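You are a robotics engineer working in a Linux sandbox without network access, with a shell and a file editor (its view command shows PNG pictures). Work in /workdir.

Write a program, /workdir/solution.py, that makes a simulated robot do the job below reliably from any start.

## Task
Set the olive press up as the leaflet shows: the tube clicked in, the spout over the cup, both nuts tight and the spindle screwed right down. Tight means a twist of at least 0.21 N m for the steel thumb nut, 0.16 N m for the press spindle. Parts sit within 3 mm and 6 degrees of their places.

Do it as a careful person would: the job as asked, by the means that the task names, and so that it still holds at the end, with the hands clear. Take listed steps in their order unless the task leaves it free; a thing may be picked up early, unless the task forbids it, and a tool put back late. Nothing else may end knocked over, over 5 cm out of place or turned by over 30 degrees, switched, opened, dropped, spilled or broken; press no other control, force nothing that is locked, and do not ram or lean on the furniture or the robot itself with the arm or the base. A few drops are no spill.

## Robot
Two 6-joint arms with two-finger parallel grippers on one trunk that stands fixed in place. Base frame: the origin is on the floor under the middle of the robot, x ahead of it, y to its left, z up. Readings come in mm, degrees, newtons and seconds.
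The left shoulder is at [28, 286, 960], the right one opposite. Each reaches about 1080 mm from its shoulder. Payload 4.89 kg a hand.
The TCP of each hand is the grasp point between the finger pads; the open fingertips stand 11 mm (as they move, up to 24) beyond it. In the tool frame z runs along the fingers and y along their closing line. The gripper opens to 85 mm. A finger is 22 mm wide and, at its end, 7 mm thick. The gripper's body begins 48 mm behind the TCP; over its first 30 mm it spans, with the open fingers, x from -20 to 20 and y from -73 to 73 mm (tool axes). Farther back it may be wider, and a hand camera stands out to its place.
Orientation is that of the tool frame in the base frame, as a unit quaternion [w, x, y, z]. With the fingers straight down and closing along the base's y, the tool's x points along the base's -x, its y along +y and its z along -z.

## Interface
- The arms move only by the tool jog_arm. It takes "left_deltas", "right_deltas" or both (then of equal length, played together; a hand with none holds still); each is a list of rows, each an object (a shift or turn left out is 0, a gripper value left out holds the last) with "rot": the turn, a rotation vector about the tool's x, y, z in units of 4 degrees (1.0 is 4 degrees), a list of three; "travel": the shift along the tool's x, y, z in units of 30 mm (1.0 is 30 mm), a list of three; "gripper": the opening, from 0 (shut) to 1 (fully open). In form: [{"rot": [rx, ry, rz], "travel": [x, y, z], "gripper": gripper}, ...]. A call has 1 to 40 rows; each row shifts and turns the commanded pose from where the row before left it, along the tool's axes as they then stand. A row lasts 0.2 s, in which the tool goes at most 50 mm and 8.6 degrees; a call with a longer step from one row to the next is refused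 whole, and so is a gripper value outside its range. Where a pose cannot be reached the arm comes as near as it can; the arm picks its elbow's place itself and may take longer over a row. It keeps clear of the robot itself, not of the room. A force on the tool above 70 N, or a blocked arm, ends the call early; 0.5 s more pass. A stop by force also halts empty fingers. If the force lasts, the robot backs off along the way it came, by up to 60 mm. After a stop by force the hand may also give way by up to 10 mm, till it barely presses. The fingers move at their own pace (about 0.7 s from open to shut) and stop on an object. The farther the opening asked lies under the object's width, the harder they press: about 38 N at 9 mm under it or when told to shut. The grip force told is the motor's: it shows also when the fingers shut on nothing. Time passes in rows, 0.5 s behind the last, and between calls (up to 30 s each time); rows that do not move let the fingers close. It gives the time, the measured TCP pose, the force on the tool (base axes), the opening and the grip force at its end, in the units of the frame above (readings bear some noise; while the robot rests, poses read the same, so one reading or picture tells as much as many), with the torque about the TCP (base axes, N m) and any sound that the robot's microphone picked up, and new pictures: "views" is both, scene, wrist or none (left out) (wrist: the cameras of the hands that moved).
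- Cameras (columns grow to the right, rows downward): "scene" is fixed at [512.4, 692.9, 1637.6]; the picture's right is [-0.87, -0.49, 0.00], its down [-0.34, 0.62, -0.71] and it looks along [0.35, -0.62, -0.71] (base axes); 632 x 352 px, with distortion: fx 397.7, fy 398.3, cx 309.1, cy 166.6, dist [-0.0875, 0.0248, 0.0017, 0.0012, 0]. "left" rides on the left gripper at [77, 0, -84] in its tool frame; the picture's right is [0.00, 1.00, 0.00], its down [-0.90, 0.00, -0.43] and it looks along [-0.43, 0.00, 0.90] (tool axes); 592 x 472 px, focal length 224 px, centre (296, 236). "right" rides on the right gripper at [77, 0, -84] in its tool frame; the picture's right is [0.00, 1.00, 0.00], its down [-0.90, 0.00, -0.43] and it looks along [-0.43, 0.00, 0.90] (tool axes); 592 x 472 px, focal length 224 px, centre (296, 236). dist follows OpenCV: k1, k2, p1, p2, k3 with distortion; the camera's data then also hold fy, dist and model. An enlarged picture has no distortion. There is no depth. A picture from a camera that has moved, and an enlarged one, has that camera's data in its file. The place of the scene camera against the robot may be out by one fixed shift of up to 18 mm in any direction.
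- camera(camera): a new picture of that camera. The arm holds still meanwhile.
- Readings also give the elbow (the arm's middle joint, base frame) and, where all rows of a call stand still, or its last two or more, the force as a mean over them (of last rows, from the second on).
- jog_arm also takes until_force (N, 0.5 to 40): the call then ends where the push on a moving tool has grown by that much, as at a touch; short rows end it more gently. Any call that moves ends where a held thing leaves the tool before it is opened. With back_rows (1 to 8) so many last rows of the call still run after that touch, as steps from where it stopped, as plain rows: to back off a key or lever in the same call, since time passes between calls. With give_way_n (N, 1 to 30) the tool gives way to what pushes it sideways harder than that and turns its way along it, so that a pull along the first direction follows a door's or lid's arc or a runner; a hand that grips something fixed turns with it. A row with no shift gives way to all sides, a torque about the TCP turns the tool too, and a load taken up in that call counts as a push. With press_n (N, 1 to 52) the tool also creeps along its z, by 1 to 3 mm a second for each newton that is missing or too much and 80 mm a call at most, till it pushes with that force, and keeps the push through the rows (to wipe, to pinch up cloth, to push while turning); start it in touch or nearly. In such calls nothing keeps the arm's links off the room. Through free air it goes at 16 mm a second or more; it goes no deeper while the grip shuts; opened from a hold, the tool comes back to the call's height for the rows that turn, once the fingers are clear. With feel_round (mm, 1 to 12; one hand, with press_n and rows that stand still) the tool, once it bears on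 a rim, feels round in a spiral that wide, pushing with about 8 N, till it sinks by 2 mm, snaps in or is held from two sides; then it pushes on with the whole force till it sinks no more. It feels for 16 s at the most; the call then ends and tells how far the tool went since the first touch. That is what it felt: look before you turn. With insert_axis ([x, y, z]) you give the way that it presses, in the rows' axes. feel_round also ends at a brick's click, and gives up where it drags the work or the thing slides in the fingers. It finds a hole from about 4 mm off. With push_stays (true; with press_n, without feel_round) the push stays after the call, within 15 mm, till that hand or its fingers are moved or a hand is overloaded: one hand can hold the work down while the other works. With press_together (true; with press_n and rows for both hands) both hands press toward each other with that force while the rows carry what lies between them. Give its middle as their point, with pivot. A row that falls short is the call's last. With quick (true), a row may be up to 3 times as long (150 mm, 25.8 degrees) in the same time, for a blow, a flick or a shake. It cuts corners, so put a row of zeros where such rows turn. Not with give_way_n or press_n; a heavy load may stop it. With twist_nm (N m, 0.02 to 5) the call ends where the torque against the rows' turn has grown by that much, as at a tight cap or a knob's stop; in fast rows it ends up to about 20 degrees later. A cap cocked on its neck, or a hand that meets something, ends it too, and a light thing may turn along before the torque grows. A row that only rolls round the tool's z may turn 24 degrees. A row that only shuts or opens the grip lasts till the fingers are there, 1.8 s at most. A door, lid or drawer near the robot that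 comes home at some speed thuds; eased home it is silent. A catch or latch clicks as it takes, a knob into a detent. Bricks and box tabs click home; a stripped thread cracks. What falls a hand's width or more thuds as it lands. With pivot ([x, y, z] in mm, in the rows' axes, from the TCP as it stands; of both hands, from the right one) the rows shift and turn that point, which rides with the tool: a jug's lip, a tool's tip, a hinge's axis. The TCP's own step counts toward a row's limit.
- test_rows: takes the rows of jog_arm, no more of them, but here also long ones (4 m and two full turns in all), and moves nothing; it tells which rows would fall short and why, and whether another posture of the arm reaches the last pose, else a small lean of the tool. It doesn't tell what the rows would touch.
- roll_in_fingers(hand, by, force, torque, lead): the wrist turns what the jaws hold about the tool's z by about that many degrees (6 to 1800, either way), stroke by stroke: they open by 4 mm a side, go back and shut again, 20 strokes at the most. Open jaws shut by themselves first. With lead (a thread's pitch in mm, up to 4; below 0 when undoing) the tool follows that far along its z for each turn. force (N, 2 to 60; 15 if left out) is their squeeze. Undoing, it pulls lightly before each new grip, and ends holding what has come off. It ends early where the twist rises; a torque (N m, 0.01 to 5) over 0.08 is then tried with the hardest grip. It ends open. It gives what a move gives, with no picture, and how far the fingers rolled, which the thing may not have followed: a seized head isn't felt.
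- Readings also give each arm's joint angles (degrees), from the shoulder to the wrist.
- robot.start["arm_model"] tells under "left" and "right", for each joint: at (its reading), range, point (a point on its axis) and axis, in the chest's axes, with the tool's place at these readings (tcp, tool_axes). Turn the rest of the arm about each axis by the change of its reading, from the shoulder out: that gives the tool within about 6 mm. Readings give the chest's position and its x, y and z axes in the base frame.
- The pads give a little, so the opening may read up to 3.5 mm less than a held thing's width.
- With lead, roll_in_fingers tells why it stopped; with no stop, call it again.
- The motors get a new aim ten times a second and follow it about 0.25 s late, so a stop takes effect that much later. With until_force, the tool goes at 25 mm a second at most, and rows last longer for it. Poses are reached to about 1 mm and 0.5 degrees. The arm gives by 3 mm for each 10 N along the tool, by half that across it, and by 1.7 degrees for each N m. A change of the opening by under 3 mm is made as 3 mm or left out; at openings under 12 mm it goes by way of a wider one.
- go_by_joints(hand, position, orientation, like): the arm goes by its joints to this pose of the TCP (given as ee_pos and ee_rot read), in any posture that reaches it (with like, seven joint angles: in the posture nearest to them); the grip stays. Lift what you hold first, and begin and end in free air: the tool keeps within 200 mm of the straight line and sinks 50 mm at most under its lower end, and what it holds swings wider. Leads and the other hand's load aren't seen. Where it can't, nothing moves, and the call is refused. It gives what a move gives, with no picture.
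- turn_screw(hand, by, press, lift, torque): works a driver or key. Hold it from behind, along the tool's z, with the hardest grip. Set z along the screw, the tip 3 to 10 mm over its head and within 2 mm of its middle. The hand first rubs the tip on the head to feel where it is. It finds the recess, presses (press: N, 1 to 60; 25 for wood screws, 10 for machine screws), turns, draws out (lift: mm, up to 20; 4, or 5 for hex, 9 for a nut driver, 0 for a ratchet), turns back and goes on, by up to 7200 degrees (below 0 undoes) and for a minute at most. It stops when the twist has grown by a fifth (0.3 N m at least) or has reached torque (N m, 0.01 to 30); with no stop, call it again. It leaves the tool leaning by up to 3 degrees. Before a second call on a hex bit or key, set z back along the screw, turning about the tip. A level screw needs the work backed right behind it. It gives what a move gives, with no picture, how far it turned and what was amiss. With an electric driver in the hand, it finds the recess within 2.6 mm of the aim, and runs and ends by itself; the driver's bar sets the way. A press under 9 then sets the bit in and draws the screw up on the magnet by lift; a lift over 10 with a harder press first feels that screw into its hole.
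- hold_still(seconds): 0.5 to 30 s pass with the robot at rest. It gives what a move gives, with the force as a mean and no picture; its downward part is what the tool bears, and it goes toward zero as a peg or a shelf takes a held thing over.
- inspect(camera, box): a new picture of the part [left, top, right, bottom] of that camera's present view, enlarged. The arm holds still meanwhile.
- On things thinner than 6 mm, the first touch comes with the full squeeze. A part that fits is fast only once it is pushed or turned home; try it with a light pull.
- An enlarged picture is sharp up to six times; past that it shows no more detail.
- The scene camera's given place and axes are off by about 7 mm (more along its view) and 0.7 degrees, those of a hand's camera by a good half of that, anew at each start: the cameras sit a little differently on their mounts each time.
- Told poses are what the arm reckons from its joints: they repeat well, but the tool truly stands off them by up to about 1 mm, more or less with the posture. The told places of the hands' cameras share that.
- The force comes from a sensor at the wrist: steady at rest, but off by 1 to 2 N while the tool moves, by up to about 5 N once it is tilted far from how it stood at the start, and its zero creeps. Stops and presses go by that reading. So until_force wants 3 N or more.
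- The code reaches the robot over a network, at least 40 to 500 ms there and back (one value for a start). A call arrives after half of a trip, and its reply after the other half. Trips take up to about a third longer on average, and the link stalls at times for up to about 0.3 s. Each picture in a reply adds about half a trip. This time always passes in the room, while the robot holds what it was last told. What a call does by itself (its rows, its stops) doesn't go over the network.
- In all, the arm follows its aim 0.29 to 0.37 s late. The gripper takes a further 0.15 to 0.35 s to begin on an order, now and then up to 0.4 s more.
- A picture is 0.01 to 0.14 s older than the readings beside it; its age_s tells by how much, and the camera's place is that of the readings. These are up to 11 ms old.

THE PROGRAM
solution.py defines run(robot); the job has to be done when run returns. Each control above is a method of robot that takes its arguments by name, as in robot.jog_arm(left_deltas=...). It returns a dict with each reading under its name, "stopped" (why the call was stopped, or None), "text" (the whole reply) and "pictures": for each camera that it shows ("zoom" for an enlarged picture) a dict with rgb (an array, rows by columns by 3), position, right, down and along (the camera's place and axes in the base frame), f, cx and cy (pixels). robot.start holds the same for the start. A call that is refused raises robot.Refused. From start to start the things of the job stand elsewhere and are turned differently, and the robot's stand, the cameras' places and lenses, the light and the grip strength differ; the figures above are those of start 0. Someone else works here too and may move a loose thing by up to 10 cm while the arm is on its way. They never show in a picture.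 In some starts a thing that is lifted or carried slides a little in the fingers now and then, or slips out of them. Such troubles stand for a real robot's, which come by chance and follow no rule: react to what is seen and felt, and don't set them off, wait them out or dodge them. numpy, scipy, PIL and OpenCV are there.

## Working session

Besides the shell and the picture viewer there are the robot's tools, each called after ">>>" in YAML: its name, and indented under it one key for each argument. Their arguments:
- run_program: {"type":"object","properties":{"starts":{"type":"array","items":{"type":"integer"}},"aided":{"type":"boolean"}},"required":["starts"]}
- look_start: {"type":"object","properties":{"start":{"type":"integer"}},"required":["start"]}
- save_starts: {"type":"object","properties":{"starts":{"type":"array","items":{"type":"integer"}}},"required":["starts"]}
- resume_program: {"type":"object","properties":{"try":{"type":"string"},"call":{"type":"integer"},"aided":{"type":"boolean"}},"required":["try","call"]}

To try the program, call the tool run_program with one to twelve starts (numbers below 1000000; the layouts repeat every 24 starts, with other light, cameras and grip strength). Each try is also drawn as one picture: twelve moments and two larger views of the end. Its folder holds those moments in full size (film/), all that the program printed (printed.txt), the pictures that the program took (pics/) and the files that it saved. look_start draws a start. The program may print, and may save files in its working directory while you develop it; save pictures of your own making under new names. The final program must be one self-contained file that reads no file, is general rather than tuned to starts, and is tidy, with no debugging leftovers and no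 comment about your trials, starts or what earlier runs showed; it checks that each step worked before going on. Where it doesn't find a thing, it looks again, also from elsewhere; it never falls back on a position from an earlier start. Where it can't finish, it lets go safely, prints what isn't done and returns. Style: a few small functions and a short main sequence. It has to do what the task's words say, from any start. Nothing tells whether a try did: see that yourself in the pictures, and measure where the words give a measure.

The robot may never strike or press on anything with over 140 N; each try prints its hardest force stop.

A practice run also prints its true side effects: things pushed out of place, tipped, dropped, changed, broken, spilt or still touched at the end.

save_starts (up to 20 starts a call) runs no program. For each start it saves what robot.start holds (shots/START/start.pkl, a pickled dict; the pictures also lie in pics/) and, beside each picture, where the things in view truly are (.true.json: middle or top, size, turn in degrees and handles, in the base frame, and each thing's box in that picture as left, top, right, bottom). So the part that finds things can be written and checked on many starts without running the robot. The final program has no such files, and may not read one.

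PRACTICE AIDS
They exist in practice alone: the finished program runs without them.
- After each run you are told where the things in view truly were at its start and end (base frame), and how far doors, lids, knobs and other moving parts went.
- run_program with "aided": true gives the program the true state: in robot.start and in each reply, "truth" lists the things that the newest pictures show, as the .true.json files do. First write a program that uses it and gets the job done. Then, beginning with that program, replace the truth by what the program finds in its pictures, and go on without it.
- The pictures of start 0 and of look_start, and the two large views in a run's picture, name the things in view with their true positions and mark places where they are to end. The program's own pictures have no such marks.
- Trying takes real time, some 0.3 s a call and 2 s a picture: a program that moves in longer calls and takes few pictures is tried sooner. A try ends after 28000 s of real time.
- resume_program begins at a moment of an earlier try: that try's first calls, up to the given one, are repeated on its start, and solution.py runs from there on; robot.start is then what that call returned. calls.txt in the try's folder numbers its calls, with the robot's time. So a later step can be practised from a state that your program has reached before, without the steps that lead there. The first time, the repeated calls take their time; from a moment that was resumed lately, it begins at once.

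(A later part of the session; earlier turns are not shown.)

View /workdir/runs/042_start127/film.png

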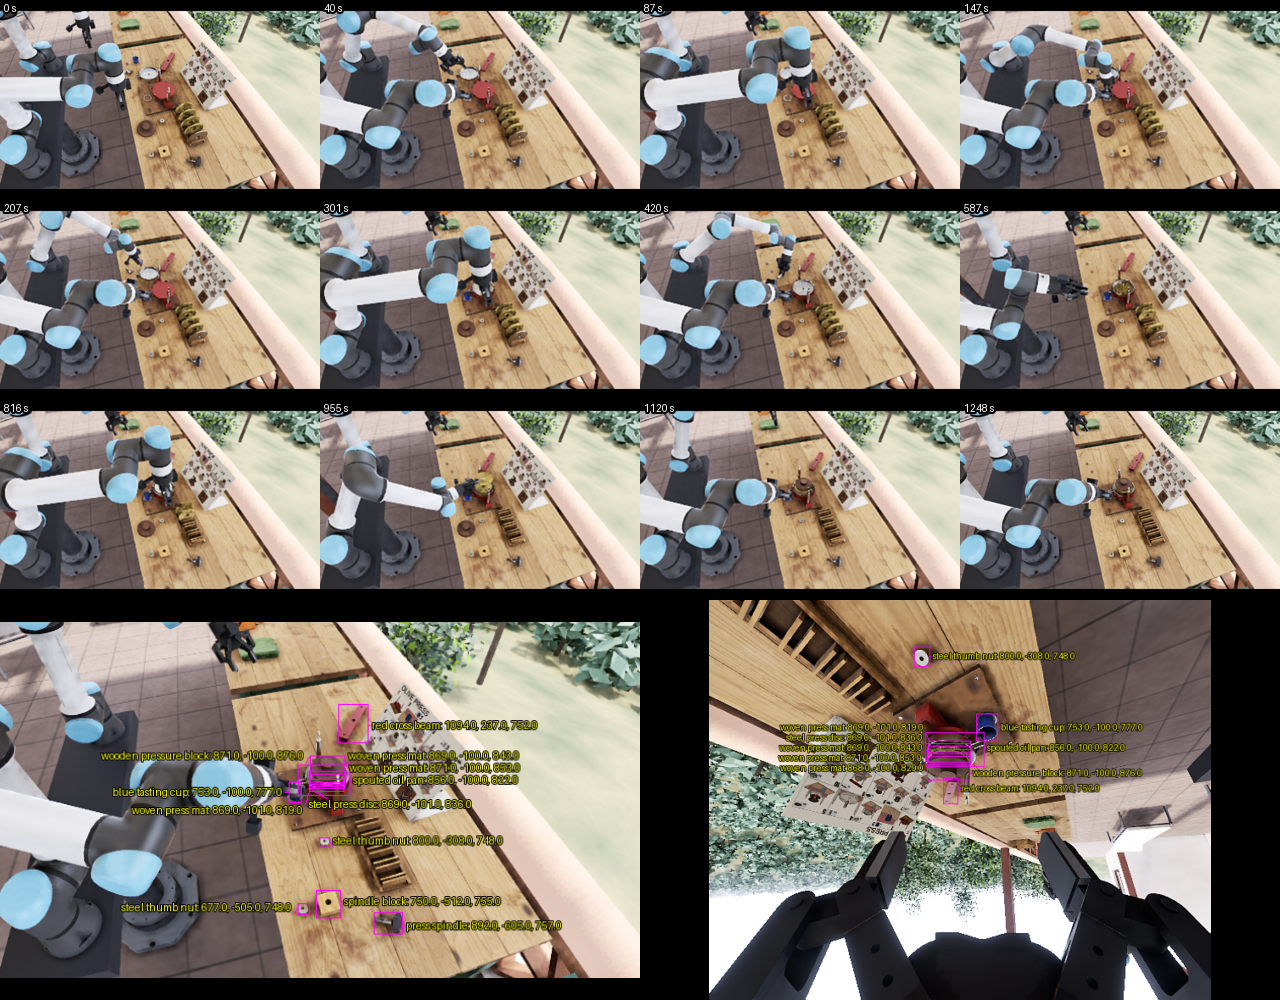

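View /workdir/runs/042_start128/film.png

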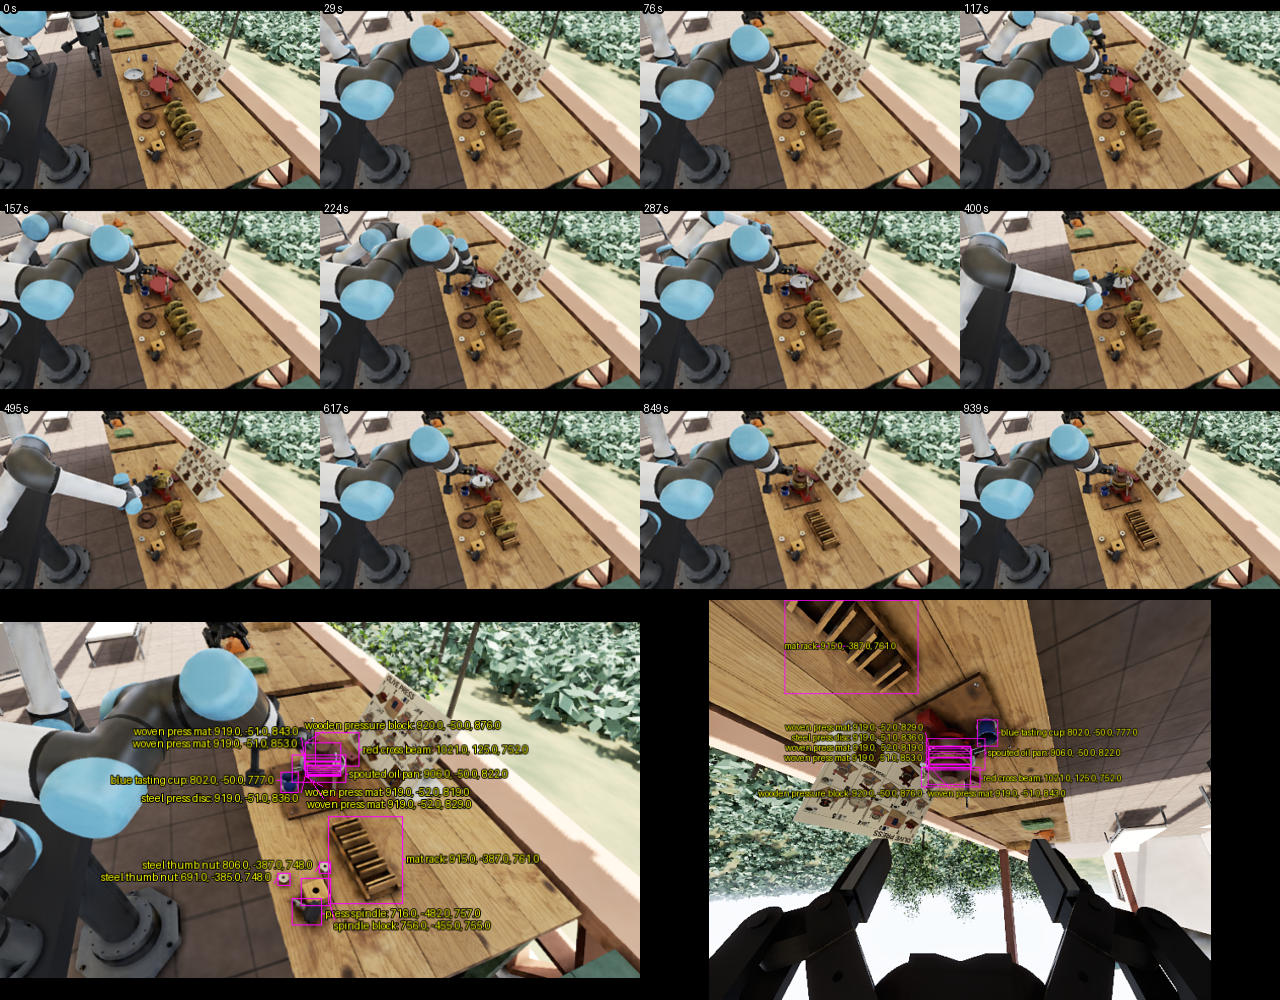

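```bash
cd /workdir && sed -n 866,1150p solution.py
```

```text
@dataclasses.dataclass(eq=False)
class Thing:
    """A part as seen somewhere, with a mark from 0 to 1 for how well it matched."""
    part: Part
    pose: np.ndarray
    mark: float
    astray: bool = False    # whether it may lie anyhow and anywhere

    def covers(self, other):
        hull = cv2.convexHull(carry(self.pose, self.part.balls[:, :3])[:, :2].astype(np.float32))
        middle = other.part.bounds(other.pose)[0]
        return cv2.pointPolygonTest(hull, tuple(middle[:2]), True) > -10 - self.part.balls[:, 3].min()


def refine(outline, pictures, guess, axes, stiffness, reaches):
    """Moves a guessed pose, along and about the given axes, until the outline lies on the pictures' edges."""
    def place(values, _=None):
        return axes @ nudge(values[:6]) @ inverse(axes) @ guess @ spin('z', values[6])

    values, share = fit(outline, pictures, place, stiffness, reaches)
    return place(values), share


def identify(picture, part, guess, lookalikes, enlarged):
    """The part as it rests near the guess; in an enlarged picture, edges that match well make up for its colour."""
    def attempt(start):
        reaches = (6, 4, 2, 1, 1) if enlarged else (4, 2, 1.5)
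        pose, share = refine(part.outline, [picture], start, shift(*part.bounds(guess)[0]), ON_A_LEVEL, reaches)
        colour = max(0, colour_match(picture, part.outline, pose)[0], enlarged * (2 * share - 1.3))
        return Thing(part, part.aligned(pose, guess), share * colour)

    starts = [guess @ other for other in (np.eye(4), *lookalikes)]
    return max((attempt(start) for start in starts if norm((start - guess)[2, :3]) < 0.1), key=lambda thing: thing.mark)


def look_at(arm, part, guess, lookalikes=()):
    middle, radius = part.bounds(guess)
    return identify(arm.snap(middle, radius + 15), part, guess, lookalikes, True)


def look_with_both(arm, part, outline, guesses, axes, stiffness):
    """The part as both hands' cameras see it near one of the guesses, by this arm's reckoning."""
    middle, radius = part.bounds(guesses[0])
    pictures = [each.snap(middle, radius + 12) for each in (arm, arm.other)]
    pictures[1].camera = arm.press @ inverse(arm.other.press) @ pictures[1].camera
    fits = [refine(outline, pictures, guess, axes, stiffness, reaches) for guess in guesses
            for reaches in ((6, 4, 3, 2, 1, 1), (radius / 8 + 4, 5, 3, 2, 1, 1))]
    pose, share = max(fits, key=lambda fitted: fitted[1])
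    return Thing(part, part.aligned(pose, guesses[0]), share)


def stand_back(arm):
    """Both hands go out of the way, to where their cameras see the press."""
    for each in (arm, arm.other):
        each.stand_by()
        if each.opening < 80:
            each.grip(85)
    arm.feel()


def look_in_press(arm, part, seat):
    """The part as it is seen at its seat."""
    stand_back(arm)
    goal = arm.press @ seat
    guesses = [goal @ other for other in (np.eye(4), *part.lookalikes) if other[2, 2] > 0]
    return look_with_both(arm, part, part.seat_outline, guesses, shift(*part.bounds(goal)[0]), IN_THE_PRESS)


def overview(arm, view, middle_y=0):
    x, y, *stance = view
    picture = arm.view(np.array([x, middle_y + arm.outwards * y, TABLE]), 340, *stance)
    if arm.wood is None or view == VIEWS[0]:
        arm.wood = picture.wood = wood_colour(picture)
    return picture


def slots_beside(mats):
    """The places in the rack next to these mats and between them."""
    poses = [mat.pose @ shift(z=step * SLOT_PITCH) for mat in mats for step in (-1, 1, -2, 2, -3, 3)]
    taken = [mat.pose for mat in mats]
    return [pose for n, pose in enumerate(poses) if all(norm((pose - other)[:3, 3]) > 25 for other in taken + poses[:n])]


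def note(arm, things):
    """These are now the things on this arm's half of the table."""
    for thing in arm.things:
        arm.blocks.pop(thing, None)
    arm.things = things
    arm.blocks.update({thing: thing.part.blocks(thing.pose) for thing in things})


def look_round(arm, view, parts):
    """Notes which of the parts stand on this arm's half of the table, and where."""
    picture = overview(arm, view, arm.press[1, 3])
    x, y, _ = carry(inverse(arm.press), TABLE_TOP).T
    beside_press = (x < -160) | (abs(y) > 135) & ((x < 140) | (abs(y) > 250))
    in_reach = norm((TABLE_TOP - carry(MIRROR[arm.side], SHOULDER))[:, :2]) < 1040
    area = TABLE_TOP[(abs(arm.outwards * y - 320) < 350) & beside_press & in_reach]
    picture.hiders = np.vstack([picture.hiders, carry_balls(arm.press, PRESS_BALLS)])
    things = []
    for group in (set(parts) - {DISC}, set(parts) & {DISC}, {STAND}):
        candidates = []
        for part in group:
            mats = [thing for thing in things if thing.part is MAT]
            guesses = slots_beside(mats) if part is DISC else search(picture, part, area, 2 + 2 * parts.count(part))
            candidates += [identify(picture, part, guess, (), False) for guess in guesses]
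        for thing in sorted(candidates, key=lambda thing: -thing.mark):
            wanted = sum(other.part is thing.part for other in things) < max(1, parts.count(thing.part))
            if wanted and thing.mark > 0.15 and not any(other.covers(thing) or thing.covers(other) for other in things):
                things.append(thing)
    note(arm, things)
    if view == VIEWS[0]:
        arm.table_view = picture
    arm.blocks['rack'] += [(*thing.pose[:2, 3], bearing(thing.pose[:, 2]), 26, 52, 0, RACK_TOP)
                           for thing in things if thing.part in (MAT, DISC)]


def find(arms, part, parts):
    """The arm that has the part before it, and the part as it sees it; parts are all that are still loose."""
    def marks(arm):
        return [thing.mark for thing in arm.things if thing.part is part] + [0]

    for view, arm in itertools.product(VIEWS, sorted(arms, key=lambda arm: -max(marks(arm)))):
        look_round(arm, view, parts)
        for thing in (thing for thing in arm.things if thing.part is part):
            closer = look_at(arm, part, thing.pose, part.lookalikes)
            if closer.mark > 0.25:
                thing.pose = closer.pose
                return arm, thing
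    raise Trouble(f'the {part.name} was not found')


def watch(arms):
    """Each hand's whole view of the table."""
    stand_back(arms[0])
    return [arm.snap(carry(arm.press, (0, 0, BED)), 2000) for arm in arms]


def difference(old, new, tint):
    """An image of two layers: how far a picture has taken on a tint since an earlier one, and where it is not hidden."""
    pixels = np.dstack(np.indices(new.rgb.shape[:2])[::-1]) - new.centre
    points = carry(new.camera, 500 * np.dstack([pixels / new.f, np.ones(new.rgb.shape[:2])]))
    was, now = (cv2.GaussianBlur(np.sqrt(image), (0, 0), 1.2) for image in (old.sample(old.project(points)), new.rgb))
    beyond = np.maximum(now - cv2.dilate(was, None), cv2.erode(was, None) - now).max(axis=2)
    change = np.clip(beyond / 0.6 - 0.3, 0, 1) * (0.3 + 0.7 * cv2.dilate(likeness(new, tint), None))
    seen = new.shows(points)
    return np.dstack([seen * cv2.GaussianBlur(change, (0, 0), 1.5), seen])


def likeliest_spot(part, spots, change):
    """The spot at which the part, lying one way or another, covers the most change."""
    marks = [change(spots[:, None] + carry(pose, part.balls[:, :3])).mean(axis=1) for pose in part.tumbled((0, 0, 0))]
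    return spots[np.max(marks, axis=0).argmax()]


def changed_places(part, before, after, blocks):
    """The places where the pictures have changed as they would if the part had fallen there, the likeliest first."""
    images = [(new, difference(old, new, part.tint)) for old, new in zip(before, after)]

    def change(points):
        total = sum(picture.sample(picture.project(points), image) for picture, image in images)
        return total[..., 0] / (total[..., 1] + 0.5)

    room = TABLE_TOP[::2, None] + np.outer(range(8, 210, 6), (0, 0, 1))
    spots = np.vstack([piece[change(piece) > 0.17] for piece in np.array_split(room, 8)])
    height = np.concatenate([gaps(balls_at(piece, 0), blocks).min(axis=1) for piece in np.array_split(spots, 20)])
    spots = spots[(height > -3) & (height < 35)]
    for _ in range(4):
        if len(spots):
            near = norm(spots - likeliest_spot(part, spots[::len(spots) // 3000 + 1], change)) < 20 + part.bounds(np.eye(4))[1] / 3
            yield part.tumbled(likeliest_spot(part, spots[near], change))
            spots = spots[~near]


def best_match(part, pictures, guesses):
    """The part as it lies, in whatever way, near one of the guesses."""
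    def match(guess, reaches):
        pose, share = refine(part.close_outline, pictures, guess, shift(*part.bounds(guess)[0]), ANYHOW, reaches)
        inside = carry(pose, part.balls[None, :, :3])
        own = np.mean([picture.sample(picture.project(inside), image) for picture, image in zip(pictures, images)])
        return Thing(part, pose, share * min(1, own / 0.2), astray=True)

    images = [cv2.dilate(likeness(picture, part.tint), np.ones((15, 15))) for picture in pictures]
    rough = sorted((match(guess, (16, 11, 8, 5, 3)) for guess in guesses), key=lambda thing: -thing.mark)
    turns = [np.eye(4), part.overturned(), *(spin('z', angle) for angle in (20, 40) if part.symmetry == 60)]
    return max((match(thing.pose @ turn, (6, 4, 3, 2, 1, 1)) for thing in rough[:5] for turn in turns), key=lambda thing: thing.mark)


def examine(arm, part, guesses):
    """The part as it is seen from three sides, near one of the guesses."""
    (middle, radius), pictures = part.bounds(guesses[0]), []
    for distance, (azimuth, tilt) in itertools.product((330, 430), ((10, 12), (-25, 35), (55, 38), (20, 45), (0, 30), (35, 25))):
        with contextlib.suppress(Trouble):
            pictures.append(arm.view(middle, radius + 40, distance, azimuth, tilt))
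        if len(pictures) == 3:
            break
    return best_match(part, pictures, guesses) if len(pictures) > 1 else Thing(part, guesses[0], 0)


def find_stray(arms, part, parts, before, others):
    """Like find, for a part that has fallen since the pictures from before, which showed the others; None if it is not seen."""
    after, resting = watch(arms), []
    for arm in arms:
        look_round(arm, VIEWS[0], parts)
        after.append(arm.table_view)
        resting += [[thing.pose, *part.tumbled(part.bounds(thing.pose)[0])] for thing in arm.things
                    if thing.part is part and all(norm((thing.pose - other.pose)[:3, 3]) > 10 for other in others)]
    blocks = arms[0].obstacles(*(thing for arm in arms for thing in arm.things if thing.part is part))
    for guesses in itertools.chain(resting, changed_places(part, before, after, blocks)):
        arm = max(arms, key=lambda arm: arm.outwards * (guesses[0][1, 3] - arm.press[1, 3]))
        thing = examine(arm, part, guesses)
        if thing.mark > part.sure:
            for each in arms:
                same = [other for other in each.things if thing.covers(other) and (other.part is part or other.mark < 0.3)]
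                note(each, [other for other in each.things if other not in same] + [thing] * (each is arm))
            return arm, thing
    return None


def calibrate(arm, press):
    """Sees the press from several sides, which gives both its pose and how the camera sits on the hand."""
    pictures = [arm.view(carry(press, (-40, 0, 800)), 175, *stance)
                for stance in ((330, 20, 30, -85), (300, 20, 45, 0), (350, 15, 33, 130), (560, 60, 42, 0))]

    def place(values, picture):
        return picture.camera @ inverse(picture.told @ nudge(values[3:])) @ press @ shift(*values[:2]) @ spin('z', values[2])

    values, share = fit(press_outline, pictures, place, [0, 0, 0] + [0.02] * 6, (12, 8, 5, 3, 2, 1.5, 1, 1))
    if share > 0.55:
        arm.correction, arm.press = nudge(values[3:]), press @ shift(*values[:2]) @ spin('z', values[2])
        arm.rest = arm.joints
    return share > 0.55


def press_blocks(press):
    def block(x, y, *size):
        return (*carry(press, (x, y, 0))[:2], bearing(press[:, 0]), *size)

    return [block(-40, 0, 120, 135, 0, BOARD), block(0, 0, 20, 125, 0, 800), block(0, 0, 0, 0, 80, PAN_FLOOR),
            block(0, 0, 0, 0, 5, PAN_FLOOR + 16), block(RING_X, 0, 0, 0, 28, BOARD + 4),
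            *(block(0, y, 0, 0, 9, SHOULDERS) for y in POSTS), *(block(0, y, 0, 0, 4, STUD_TOPS) for y in POSTS),
            block(330, 0, 150, 250, 0, 800), block(350, 0, 130, 250, 0, 1010)]


def survey(arms, parts):
    """Finds the press, calibrates both cameras on it and notes what stands about."""
    for view, arm in itertools.product(VIEWS[1:] + VIEWS[:1], arms):
        for guess in search(overview(arm, view), BED_PLATE, TABLE_TOP, 1):
            arm.blocks['press'] = press_blocks(guess)
            arm.blocks['unseen'] = [(*TABLE_BLOCK[:6], 870)]
            if calibrate(arm, guess) and calibrate(arm.other, arm.press):
                arm.blocks['press'] = press_blocks(arm.press)
                for each in (arm.other, arm):
                    look_round(each, VIEWS[0], parts)
                del arm.blocks['unseen']
                return
    raise Trouble('the press was not found')


# ---------------------------------------------------------------- taking and placing

BACK = shift(z=-70)                             # from a grasp to the pose before it
HOVER = 20                                      # how far over its entry it is carried


@dataclasses.dataclass
class Plan:
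    ease: float
    grasp: Grasp
    flipped: bool           # whether the wrist is turned over
    here: np.ndarray        # the part's pose when it is taken
    goal: np.ndarray = None  # and when it is let go


def easiest(arm, part, place, way, flipped, opening, rise, blocks):
    """The turn of a part at a place that suits the arm best in this grasp, and how well it does."""
    poses = part.turned(place)
    marks = [arm.ease((tool, tool @ BACK, shift(z=rise) @ tool), flipped, opening, blocks) - part.hang * tool[2, 2]
             for tool in poses @ way.hold]
    return poses[np.argmax(marks)], max(marks)


def ways_to_take(arm, thing, grasps, blocks):
```

```bash
cd /workdir && python3 - <<'E'
from PIL import Image, ImageDraw
def sheet(files, out, w=420):
    ims=[Image.open(f).convert('RGB') for f in files]
    S=Image.new('RGB',(w*3,(w*4//5)*((len(ims)+2)//3)))
    for i,(f,im) in enumerate(zip(files,ims)):
        im=im.copy(); sz=im.size; im.thumbnail((w,w*4//5)); ImageDraw.Draw(im).text((3,3),f.split('/')[-1]+str(sz),fill=(255,255,0))
        S.paste(im,((i%3)*w,(i//3)*(w*4//5)))
    S.save(out)
sheet([f'runs/042_start127/pics/{n}_zoom.png' for n in (560,561,565,574,575,580)]+[f'runs/042_start128/pics/{n}_zoom.png' for n in (526,527,504)],'/tmp/beam_fail.png')
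E
cat dev/harness.py dev/full.py dev/lib.py mk.sh; sed -n 1,400p src/40_arm.py
```

```text
import pickle, os, time
np.set_printoptions(suppress=True, precision=2, linewidth=200)
_LOG = open('log.txt', 'w')
_ST = dict(calls=0, clock=0, n=0, truth=None)
def log(*a):
    _LOG.write(f"[{_ST['calls']} {_ST['clock']:.0f}s] " + ' '.join(f'{x:.2f}' if isinstance(x, float) else str(x) for x in a) + '\n'); _LOG.flush()
class Wrap:
    def __init__(s, robot): s._r = robot; s.start = _ST['start'] = robot.start; s.Refused = robot.Refused
    def __getattr__(s, k):
        f = getattr(s._r, k)
        def g(**kw):
            _ST['calls'] += 1
            r = f(**kw)
            _ST['clock'] = r.get('clock', _ST['clock'])
            if r.get('truth'): _ST['truth'] = r['truth']
            for l in r.get('text', '').split('\n'):
                if l and not l.startswith(('clock', 'left_', 'right_', 'chest')) and k != 'inspect' and 'as much as was asked' not in l and 'joints allow' not in l and 'stops so far' not in l: log('   TEXT', l[:230])
            if r.get('stopped') and ('as much as was asked' not in r['stopped'] or 'until_force' in kw):
                for h in ('left', 'right'):
                    if h + '_deltas' in kw: log('   at', np.array(r[h + '_ee_pos']), r[h + '_force'], r[h + '_opening'])
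            return r
        return g
def _slim(p):
    d = dict(vars(p)); d['rgb'] = d['rgb'].astype(np.uint8); return d
def _shot(tag, pictures, items, data=None):
    _ST['n'] += 1; ims = []
    for pic in pictures:
        im = np.ascontiguousarray(pic.rgb[..., ::-1].astype(np.uint8))
        for outline, pose in items:
            e = outline(carry(inverse(pose), pic.camera[:3, 3])); X = carry(pose, e[:, :3])
            for u, k in zip(pic.project(X), pic.shows(X)):
                cv2.circle(im, tuple(int(round(a * 8)) for a in np.clip(u, -999, 9999)), 8, (0, 255, 0) if k else (255, 0, 255), -1, cv2.LINE_AA, 3)
        cv2.putText(im, f"{_ST['calls']} {tag}", (4, 20), 0, 0.7, (0, 255, 255), 2); ims.append(im)
    name = f"f{_ST['calls']:04d}_{tag.split()[0]}"
    cv2.imwrite(name + '.jpg', np.hstack(ims))
    pickle.dump(([_slim(p) for p in pictures], [T for _, T in items], data), open(name + '.pkl', 'wb'))
_PICS = []
_snap = Arm.snap
def _snap2(self, *a):
    _PICS.append(_snap(self, *a)); del _PICS[:-4]; return _PICS[-1]
Arm.snap = _snap2
_look_at, _look_round, _both = look_at, look_round, look_with_both
def look_at(arm, part, guess, *a, **k):
    t = _look_at(arm, part, guess, *a, **k); _shot(f'look_{part.name} {t.mark:.2f}', _PICS[-1:], [(part.outline, t.pose)], guess); return t
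def look_round(arm, *a):
    _look_round(arm, *a); _shot('round', _PICS[-1:], [(t.part.outline, t.pose) for t in arm.things], arm.press)
def look_with_both(arm, part, outline, guesses, axes, stiffness):
    t = _both(arm, part, outline, guesses, axes, stiffness)
    _shot(f"{'seat' if stiffness is IN_THE_PRESS else 'hold'}_{part.name} {t.mark:.2f}", _PICS[-2:], [(outline, t.pose)], (guesses, axes, arm.press, _ST['truth'])); return t
_find_stray, _examine, _watch = find_stray, examine, watch
def watch(arms):
    _ST['watch'] = _watch(arms); return list(_ST['watch'])
def examine(arm, part, guesses):
    _PICS.clear(); t = _examine(arm, part, guesses)
    if _PICS: _shot(f'examine_{part.name} {t.mark:.2f}', _PICS[-3:], [(part.close_outline, t.pose)], (guesses, arm.press, _ST['truth']))
    return t
def find_stray(arms, part, parts, before, others):
    n = _ST['calls']; save_state(f'stray{n}', arms, part.name)
    try: return _find_stray(arms, part, parts, before, others)
    finally: pickle.dump(([_slim(p) for p in before], [_slim(p) for p in _ST['watch'] + [A.table_view for A in arms]], _ST['truth']), open(f'f{n:04d}_watch_{part.name}.pkl', 'wb'))
def truth(*names, z=None):
    return sorted({(*map(int, t['centre']), int(t['yaw']), t['tilt']) for t in _ST['truth'] or [] if t['name'].split()[-1] in names and t['name'] != 'spindle block' and (z is None or -6 < t['centre'][2] - z < 120)})
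_KEYS = ('load', 'correction', 'aim', 'mount', 'press', 'held', 'pose', 'joints', 'opening', 'wood', 'rest')
def save_state(name, arms, extra=None):
    log('STATE', name)
    arms = sorted(arms, key=lambda A: A.side)
    things = [[(t.part.name, t.pose, t.mark) for t in A.things] for A in arms]
    pickle.dump(dict(calls=_ST['calls'], clock=_ST['clock'], blocks={(k if isinstance(k, str) else (k[0].name, k[1])): v for k, v in arms[0].blocks.items() if isinstance(k, (str, tuple))}, things=things, extra=extra,
                     arms=[{k: getattr(A, k) for k in _KEYS} for A in arms], views=[_slim(A.table_view) for A in arms], start={k: v for k, v in _ST['start'].items() if k != 'truth'}), open(f'state_{name}.pkl', 'wb'))
def load_state(robot, path):
    st = pickle.load(open(path, 'rb'))
    now = getattr(robot, 'start', None)
    robot.start = _ST['start'] = st['start']
    st['blocks'] = {(k if isinstance(k, str) else (globals()[k[0].upper()], k[1])): v for k, v in st['blocks'].items()}
    L, R = Arm(robot, 'left', st['blocks']), Arm(robot, 'right', st['blocks']); L.other, R.other = R, L
    for A, d, things in zip((L, R), st['arms'], st['things']):
        A.__dict__.update(d); A.things = [Thing(globals()[n.upper()], T, m) for n, T, m in things]
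        A.blocks.update({t: t.part.blocks(t.pose) for t in A.things})
        if now and A.side + '_ee_pos' in now:
            was = A.pose; A.read(now)
            if norm(between(was, A.pose)) > 1: log('RESUME DIFFERS', A.side, between(was, A.pose)); A.aim = A.pose
    for A, d in zip((L, R), st.get('views', ())):
        A.table_view = Picture.__new__(Picture); A.table_view.__dict__.update(d); A.table_view.rgb = d['rgb'].astype(np.float32)
    _ST['calls'] = st['calls']
    return L, R, st['extra']
def truth_poses(start):
    import json, glob
    seen = {}
    if not isinstance(start, int): seen = {(t['name'], tuple(t['centre'])): t for t in start}
    for f in glob.glob(f'/workdir/shots/{start}/pics/*.true.json') if isinstance(start, int) else []:
        for t in json.load(open(f))['things']: seen[(t['name'], tuple(t['centre']))] = t
    out = {}
    for (n, c), t in sorted(seen.items()):
        n = n if n == 'spindle block' else n.split()[-1]
        T = shift(*c) @ spin('z', t['yaw'])
        T = dict(pan=T @ spin('z', 90) @ shift(14.5, 0, -12), beam=T @ spin('z', 90) @ shift(z=-12), tube=T @ spin('y', 90) @ shift(z=-31),
                 spindle=T @ spin('z', -90) @ spin('y', t['tilt']) @ shift(z=-36.5), mat=T @ spin('z', 90) @ spin('y', 90), disc=T @ spin('z', 90) @ spin('y', 90)).get(n, T @ shift(z=740 - c[2]))
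        out.setdefault(n, []).append(T)
    return out
def new_cell(robot):
    blocks = {'table': [TABLE_BLOCK], 'unseen': [(*TABLE_BLOCK[:6], 945)], 'rack': []}
    L, R = Arm(robot, 'left', blocks), Arm(robot, 'right', blocks); L.other, R.other = R, L
    return L, R
_run = run
_print = print
def print(*a):
    _print(*a); log('PRINT', *a)
def run(robot):
    import traceback
    try: _run(Wrap(robot)); log('END')
    except Exception: log('FAILED', traceback.format_exc()[-900:]); _print(traceback.format_exc()[-900:])
import glob,pickle,sys,json
sys.path.insert(0,'/workdir/dev')
from mont import mont
exec(''.join(open(f).read() for f in sorted(glob.glob('/workdir/src/*.py'))))
np.set_printoptions(suppress=True,precision=2,linewidth=170)
def P(d):
    p=Picture.__new__(Picture); p.__dict__.update(d); p.rgb=p.rgb.astype(np.float32); return p
def draw(pic,outline,pose,scale=1,im=None,col=(0,255,0),crop=False):
    if im is None: im=cv2.resize(pic.rgb[...,::-1].astype(np.uint8),None,fx=scale,fy=scale,interpolation=cv2.INTER_CUBIC)
    e=outline(carry(inverse(pose),pic.camera[:3,3])); X=carry(pose,e[:,:3]); s=pic.shows(X)
    U=(pic.project(X)+0.5)*scale-0.5
    for u,k in zip(U,s):
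        cv2.circle(im,tuple(int(round(a*8)) for a in np.clip(u,-999,9999)),8,col if k else (255,0,255),-1,cv2.LINE_AA,3)
    if crop:
        a=np.maximum(U.min(0)-crop,0).astype(int); b=(U.max(0)+crop).astype(int); im=im[a[1]:b[1],a[0]:b[0]]
    return im
exec('def truth_poses'+open('/workdir/dev/harness.py').read().split('def truth_poses')[1].split('def new_cell')[0])
def startpic(s,side):
    d=pickle.load(open(f'/workdir/shots/{s}/start.pkl','rb')); p=Picture(d['pictures'][side],np.eye(4),np.empty((0,4))); return p
def log(*a): print(*(f'{x:.2f}' if isinstance(x,float) else x for x in a))
_ST={}
exec('def load_state'+open('/workdir/dev/harness.py').read().split('def load_state')[1].split('def truth_poses')[0])
def state(p): return load_state(type('R',(),{})(),p)
def shot(pat):
    ps,T,data=pickle.load(open(glob.glob(pat)[0],'rb')); return [P(p) for p in ps],T,data
#!/bin/bash
cd /workdir; cat src/*.py "$@" > solution.py; python3 -m py_compile solution.py
# ---------------------------------------------------------------- moving an arm

ROW_TRAVEL, ROW_TURN = 30.0, 4.0                # the units of a row
REST = np.array([-12.0, -8, 98, 100, 90, 0])
FLIP_POSTURES = {False: np.array([-11.0, -11, 130, 179, 81, -5]), True: np.array([-10.0, 3, 91, -26, -81, -5])}


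class Arm:
    """One arm with its gripper and camera; blocks maps names to the things that it must not hit."""

    def __init__(self, robot, side, blocks):
        self.robot, self.side, self.blocks = robot, side, blocks
        self.outwards = 1 if side == 'left' else -1
        self.other = self.press = self.wood = self.table_view = None
        self.held = None                        # the held part's pose in the tool's axes
        self.taken = None                       # the thing that was last gripped, as it then lay
        self.load, self.things, self.correction, self.rest = [], [], np.eye(4), REST
        self.sounds = ''
        self.read(robot.start)
        self.aim = self.pose
        self.full_view = Picture(robot.start['pictures'][side], self.correction, [])
        self.mount = inverse(self.pose) @ self.full_view.told

    def call(self, control, **arguments):
        try:
            return getattr(self.robot, control)(**arguments)
        except self.robot.Refused as refusal:
            self.aim = self.pose
            raise Trouble(f'the robot refused a call ({refusal})') from refusal

    def read(self, reply):
        value = lambda name: np.array(reply[f'{self.side}_{name}'], float)
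        self.pose = shift(*value('ee_pos'))
        self.pose[:3, :3] = Rotation.from_quat(np.roll(value('ee_rot'), -1)).as_matrix()
        self.joints = np.delete(value('joint angles'), 2)
        self.force, self.moment, self.opening = value('force'), value('moment'), float(value('opening'))
        self.reply = reply
        self.sounds += ''.join(line for line in reply.get('text', '').splitlines() if line.startswith('heard'))

    def balls(self, joints=None, loaded=True):
        return arm_balls(self.side, self.joints if joints is None else joints, self.opening, self.load if loaded else [])

    def obstacles(self, *ignored):
        return np.array([block for name, group in self.blocks.items() if name not in ignored for block in group], float)

    def rows(self, poses, step, turn):
        """Rows that lead the commanded pose through the poses, in the tenths to which the robot takes them."""
        rows = []
        for goal in poses:
            start, whole = self.aim, between(self.aim, goal)
            count = max(1, math.ceil(max(norm(whole[:3]) / step, norm(whole[3:]) / turn)))
            for share in np.arange(1, count + 1) / count:
                six = between(self.aim, start @ nudge(share * whole)).round(1)
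                rows.append({'travel': list(six[:3] / ROW_TRAVEL), 'rot': list(six[3:] / ROW_TURN)})
                self.aim = self.aim @ nudge(six)
        return rows

    def jog(self, rows, **options):
        """Plays rows; returns why they were stopped, or None."""
        for first in range(0, len(rows), 40):
            self.read(self.call('jog_arm', **{self.side + '_deltas': rows[first:first + 40]}, **options))
            if self.reply['stopped']:
                self.aim = self.pose
                if 'left the tool' in self.reply['stopped']:
                    self.load, self.held = [], None
                break
        return self.reply['stopped']

    def follow(self, *poses, step=30, turn=7, **options):
        return self.jog(self.rows(poses, step, turn), **options)

    def move(self, *poses, step=30):
        stopped = self.follow(*poses, step=step)
        if stopped or norm(between(self.pose, poses[-1])[:3]) > 15:
            self.aim = self.pose
            raise Trouble(f'the {self.side} arm did not get through ({stopped})')

    def settle(self, goal, within=0.45):
        """Moves to a pose and takes up what the arm's dead band leaves."""
        self.move(goal)
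        for _ in range(4):
            miss = between(self.pose, goal)
            if norm(miss[:3]) < within and norm(miss[3:]) < within:
                break
            self.aim = self.aim @ nudge(-0.7 * miss)
            self.move(shift(z=2.5) @ goal, shift(z=2.5) @ goal, goal, goal)

    def grip(self, opening):
        self.jog([{'gripper': float(np.clip(opening / 85, 0, 1))}])

    def feel(self):
        """The force on the tool at rest."""
        self.jog([{}] * 3)
        self.other.read(self.reply)
        return self.force

    def raised(self, joints):
        """Postures above this one, each with how much higher it is; straight above it as far as the arm reaches."""
        tool = forward(self.side, joints)[0]
        straight = [(rise, backward(self.side, shift(z=rise) @ tool, joints[4] < 0)) for rise in (40, 80, 130, 200)]
        swung = [(15 * angle, joints - angle * np.array([0, 1, 0, 1, 0, 0])) for angle in (0, 7, 15, 25, 40)]
        return [(rise, posture) for rise, posture in straight + swung if posture is not None and abs(posture - joints).max() < 90]

    def ways_over(self, goal):
        """Postures on ways to a goal that are raised at their ends, the lowest first."""
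        pairs = sorted(itertools.product(self.raised(self.joints), self.raised(goal)), key=lambda pair: pair[0][0] + pair[1][0])
        return [[self.joints, first, last, goal] for (_, first), (_, last) in pairs]

    def ways_round(self, goal):
        """Postures on curves for the load, those first on which it is least high and most over bare table."""
        shares, (middle, blocks) = np.linspace(0, 1, 13), (self.load[0][:, :3].mean(axis=0), self.obstacles())
        tools = [forward(self.side, self.joints + min(1, share / 0.75) * (goal - self.joints))[0] for share in shares]
        start, end = carry(tools[0], middle), carry(tools[-1], middle)
        weights = np.column_stack([math.comb(3, n) * shares ** n * (1 - shares) ** (3 - n) for n in range(4)])
        curves = [weights @ [start, start + (x, 0, z), end + last, end] for x in (0, -150, -320) for z in (0, 100, 220)
                  for last in [*ring(180, 0, 12)[3:10], *ring(400, 0, 12)[3:10], *ring(180, 60, 12)[3:10], (0, 0, 60)]]

        def risk(curve):
            under = np.c_[curve[1:, :2], np.full((12, 2), (BOARD + 36, 35))]
            hazard = 250 * (gaps(under, blocks).min(axis=1) < 0) + 5 * np.maximum(TABLE_EDGE + 100 - curve[1:, 0], 0)
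            return norm(np.diff(curve, axis=0)) @ (curve[1:, 2] - TABLE + hazard)

        for curve in sorted(curves, key=risk):
            postures = [backward(self.side, shift(*point - carry(tool, middle)) @ tool, goal[4] < 0) for point, tool in zip(curve, tools)]
            if all(joints is not None for joints in postures) and abs(np.diff(postures, axis=0)).max() < 45:
                yield postures

    def leg(self, start, end, step):
        """Joint angles from start to end, for each of which the tool goes on by a step at most."""
        poses = [forward(self.side, joints)[0] for joints in np.linspace(start, end, 5)]
        steps = np.array(list(map(between, poses, poses[1:])))
        count = 4 * max(norm(steps[:, :3]).max() / step, norm(steps[:, 3:]).max() / 7)
        return np.linspace(start, end, math.ceil(count) + 1)[1:]

    def route(self, goal):
        """Joint angles along a free way to the goal, closer together where there is little room."""
        blocks, other = self.obstacles(), self.other.balls()

        def room(joints):
            balls = self.balls(joints)
            apart = norm(balls[:, None, :3] - other[:, :3]) - balls[:, 3:] - other[:, 3]
            return np.r_[gaps(balls, blocks).min(axis=0), apart.min()]

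        if room(goal).min() < -4:
            raise Trouble(f'no room for the {self.side} arm')
        given = np.minimum(room(self.joints), room(goal)) - 2
        trials = [(12, self.ways_round)] * len(self.load) + [(margin, self.ways_over) for margin in (20, 10, 4, 0)]
        for margin, ways in trials:
            for corners in ways(goal):
                free = lambda way: all(np.all(room(joints) > np.minimum(margin, given)) for joints in way)
                way = free(corners[1:-1]) and [joints for leg in zip(corners, corners[1:]) for joints in self.leg(*leg, 22 if self.load else 38)]
                if way and free(way):
                    return [joints for a, b in zip([self.joints] + way, way)
                            for joints in (self.leg(a, b, 12) if room(b).min() < 20 else [b])]
        raise Trouble(f'no free way for the {self.side} arm')

    def flip(self, flipped):
        """Turns the wrist over, where there is room for it."""
        for aside in np.outer((0, -7, 7, -14, -21), (1, 0, 0, 0, 0, 0)):
            self.travel(FLIP_POSTURES[not flipped] + aside)
            goal = FLIP_POSTURES[flipped] + aside
            pose = forward(self.side, goal)[0]
            with contextlib.suppress(Trouble):
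                self.read(self.call('go_by_joints', hand=self.side, position=list(pose[:3, 3]), like=list(np.insert(goal, 2, 0)),
                                    orientation=list(np.roll(Rotation.from_matrix(pose[:3, :3]).as_quat(), 1))))
                self.aim = self.pose
            if flipped == (self.joints[4] < 0):
                return
        raise Trouble(f'the {self.side} wrist could not be turned over')

    def travel(self, goal):
        """Goes to these joint angles through free air."""
        if (goal[4] < 0) != (self.joints[4] < 0):
            self.flip(bool(goal[4] < 0))
        if norm(between(self.aim, self.pose)[:3]) > 1.5 or norm(between(self.aim, self.pose)[3:]) > 0.8:
            log('aim off', between(self.aim, self.pose))
            self.aim = self.pose
        if abs(goal - self.joints).max() > 0.5:
            self.move(*(forward(self.side, joints)[0] for joints in self.route(goal)), step=45)

    def stand_by(self):
        self.travel(self.rest)

    def go(self, pose, flipped=False):
        goal = backward(self.side, pose, flipped)
        if goal is None:
            raise Trouble(f'out of reach of the {self.side} arm')
        self.travel(goal)

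    def ease(self, poses, flipped, opening, blocks):
        """How well the arm can take all these poses: more with room about it and away from its limits."""
        postures = [backward(self.side, pose, flipped) for pose in poses]
        if any(joints is None for joints in postures) or np.ptp(postures, axis=0).max() > 180:
            return -math.inf
        marks = []
        for joints in postures:
            balls = arm_balls(self.side, joints, opening)
            gap = gaps(balls, blocks).min()
            if min(gap, np.min(balls[:, 2] - balls[:, 3]) - TABLE) < 0:
                return -math.inf
            marks.append(12 * math.log(min(gap, 30) + 1) + min(joints[2], 45) / 3
                         - abs(joints[5]) / 25 - (abs(abs(joints[4]) - 90) / 25) ** 2)
        return min(marks)

    def view(self, target, radius, distance, azimuth, tilt, roll=0):
        """Goes to where the camera sees the ball about a target clear of the open fingers, and takes its picture."""
        sight = self.mount[:3, 3] + distance * unit(np.array([-0.17, 0, 1]))
        pose = shift(*target) @ pointing(-self.outwards * azimuth, tilt, -self.outwards * roll) @ shift(*-sight)
        if gaps(carry_balls(pose, hand_balls(85)), self.obstacles()).min() < 15:
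            raise Trouble(f'no room for the {self.side} camera')
        self.other.stand_by()
        self.go(pose)
        if self.opening < 80:
            self.grip(85)
        self.feel()
        return self.snap(target, radius)

    def snap(self, target, radius):
        """An enlarged picture of the ball about a target."""
        view = self.full_view
        view.camera = self.pose @ self.mount @ self.correction
        corners = view.project(target + radius * np.vstack([np.eye(3), -np.eye(3)]) @ view.camera[:3, :3].T)
        size = np.array(view.rgb.shape[1::-1])
        low = np.clip(corners[[0, 1, 3, 4]].min(axis=0), 0, size - 30)
        high = np.clip(corners[[0, 1, 3, 4]].max(axis=0), low + 30, size)
        reply = self.call('inspect', camera=self.side, box=[int(v) for v in (*low, *high)])
        hiders = np.vstack([carry_balls(self.pose, hand_balls(self.opening)[:-5]), self.other.balls(loaded=False)])
        return Picture(reply['pictures']['zoom'], self.correction, hiders, self.wood)
```

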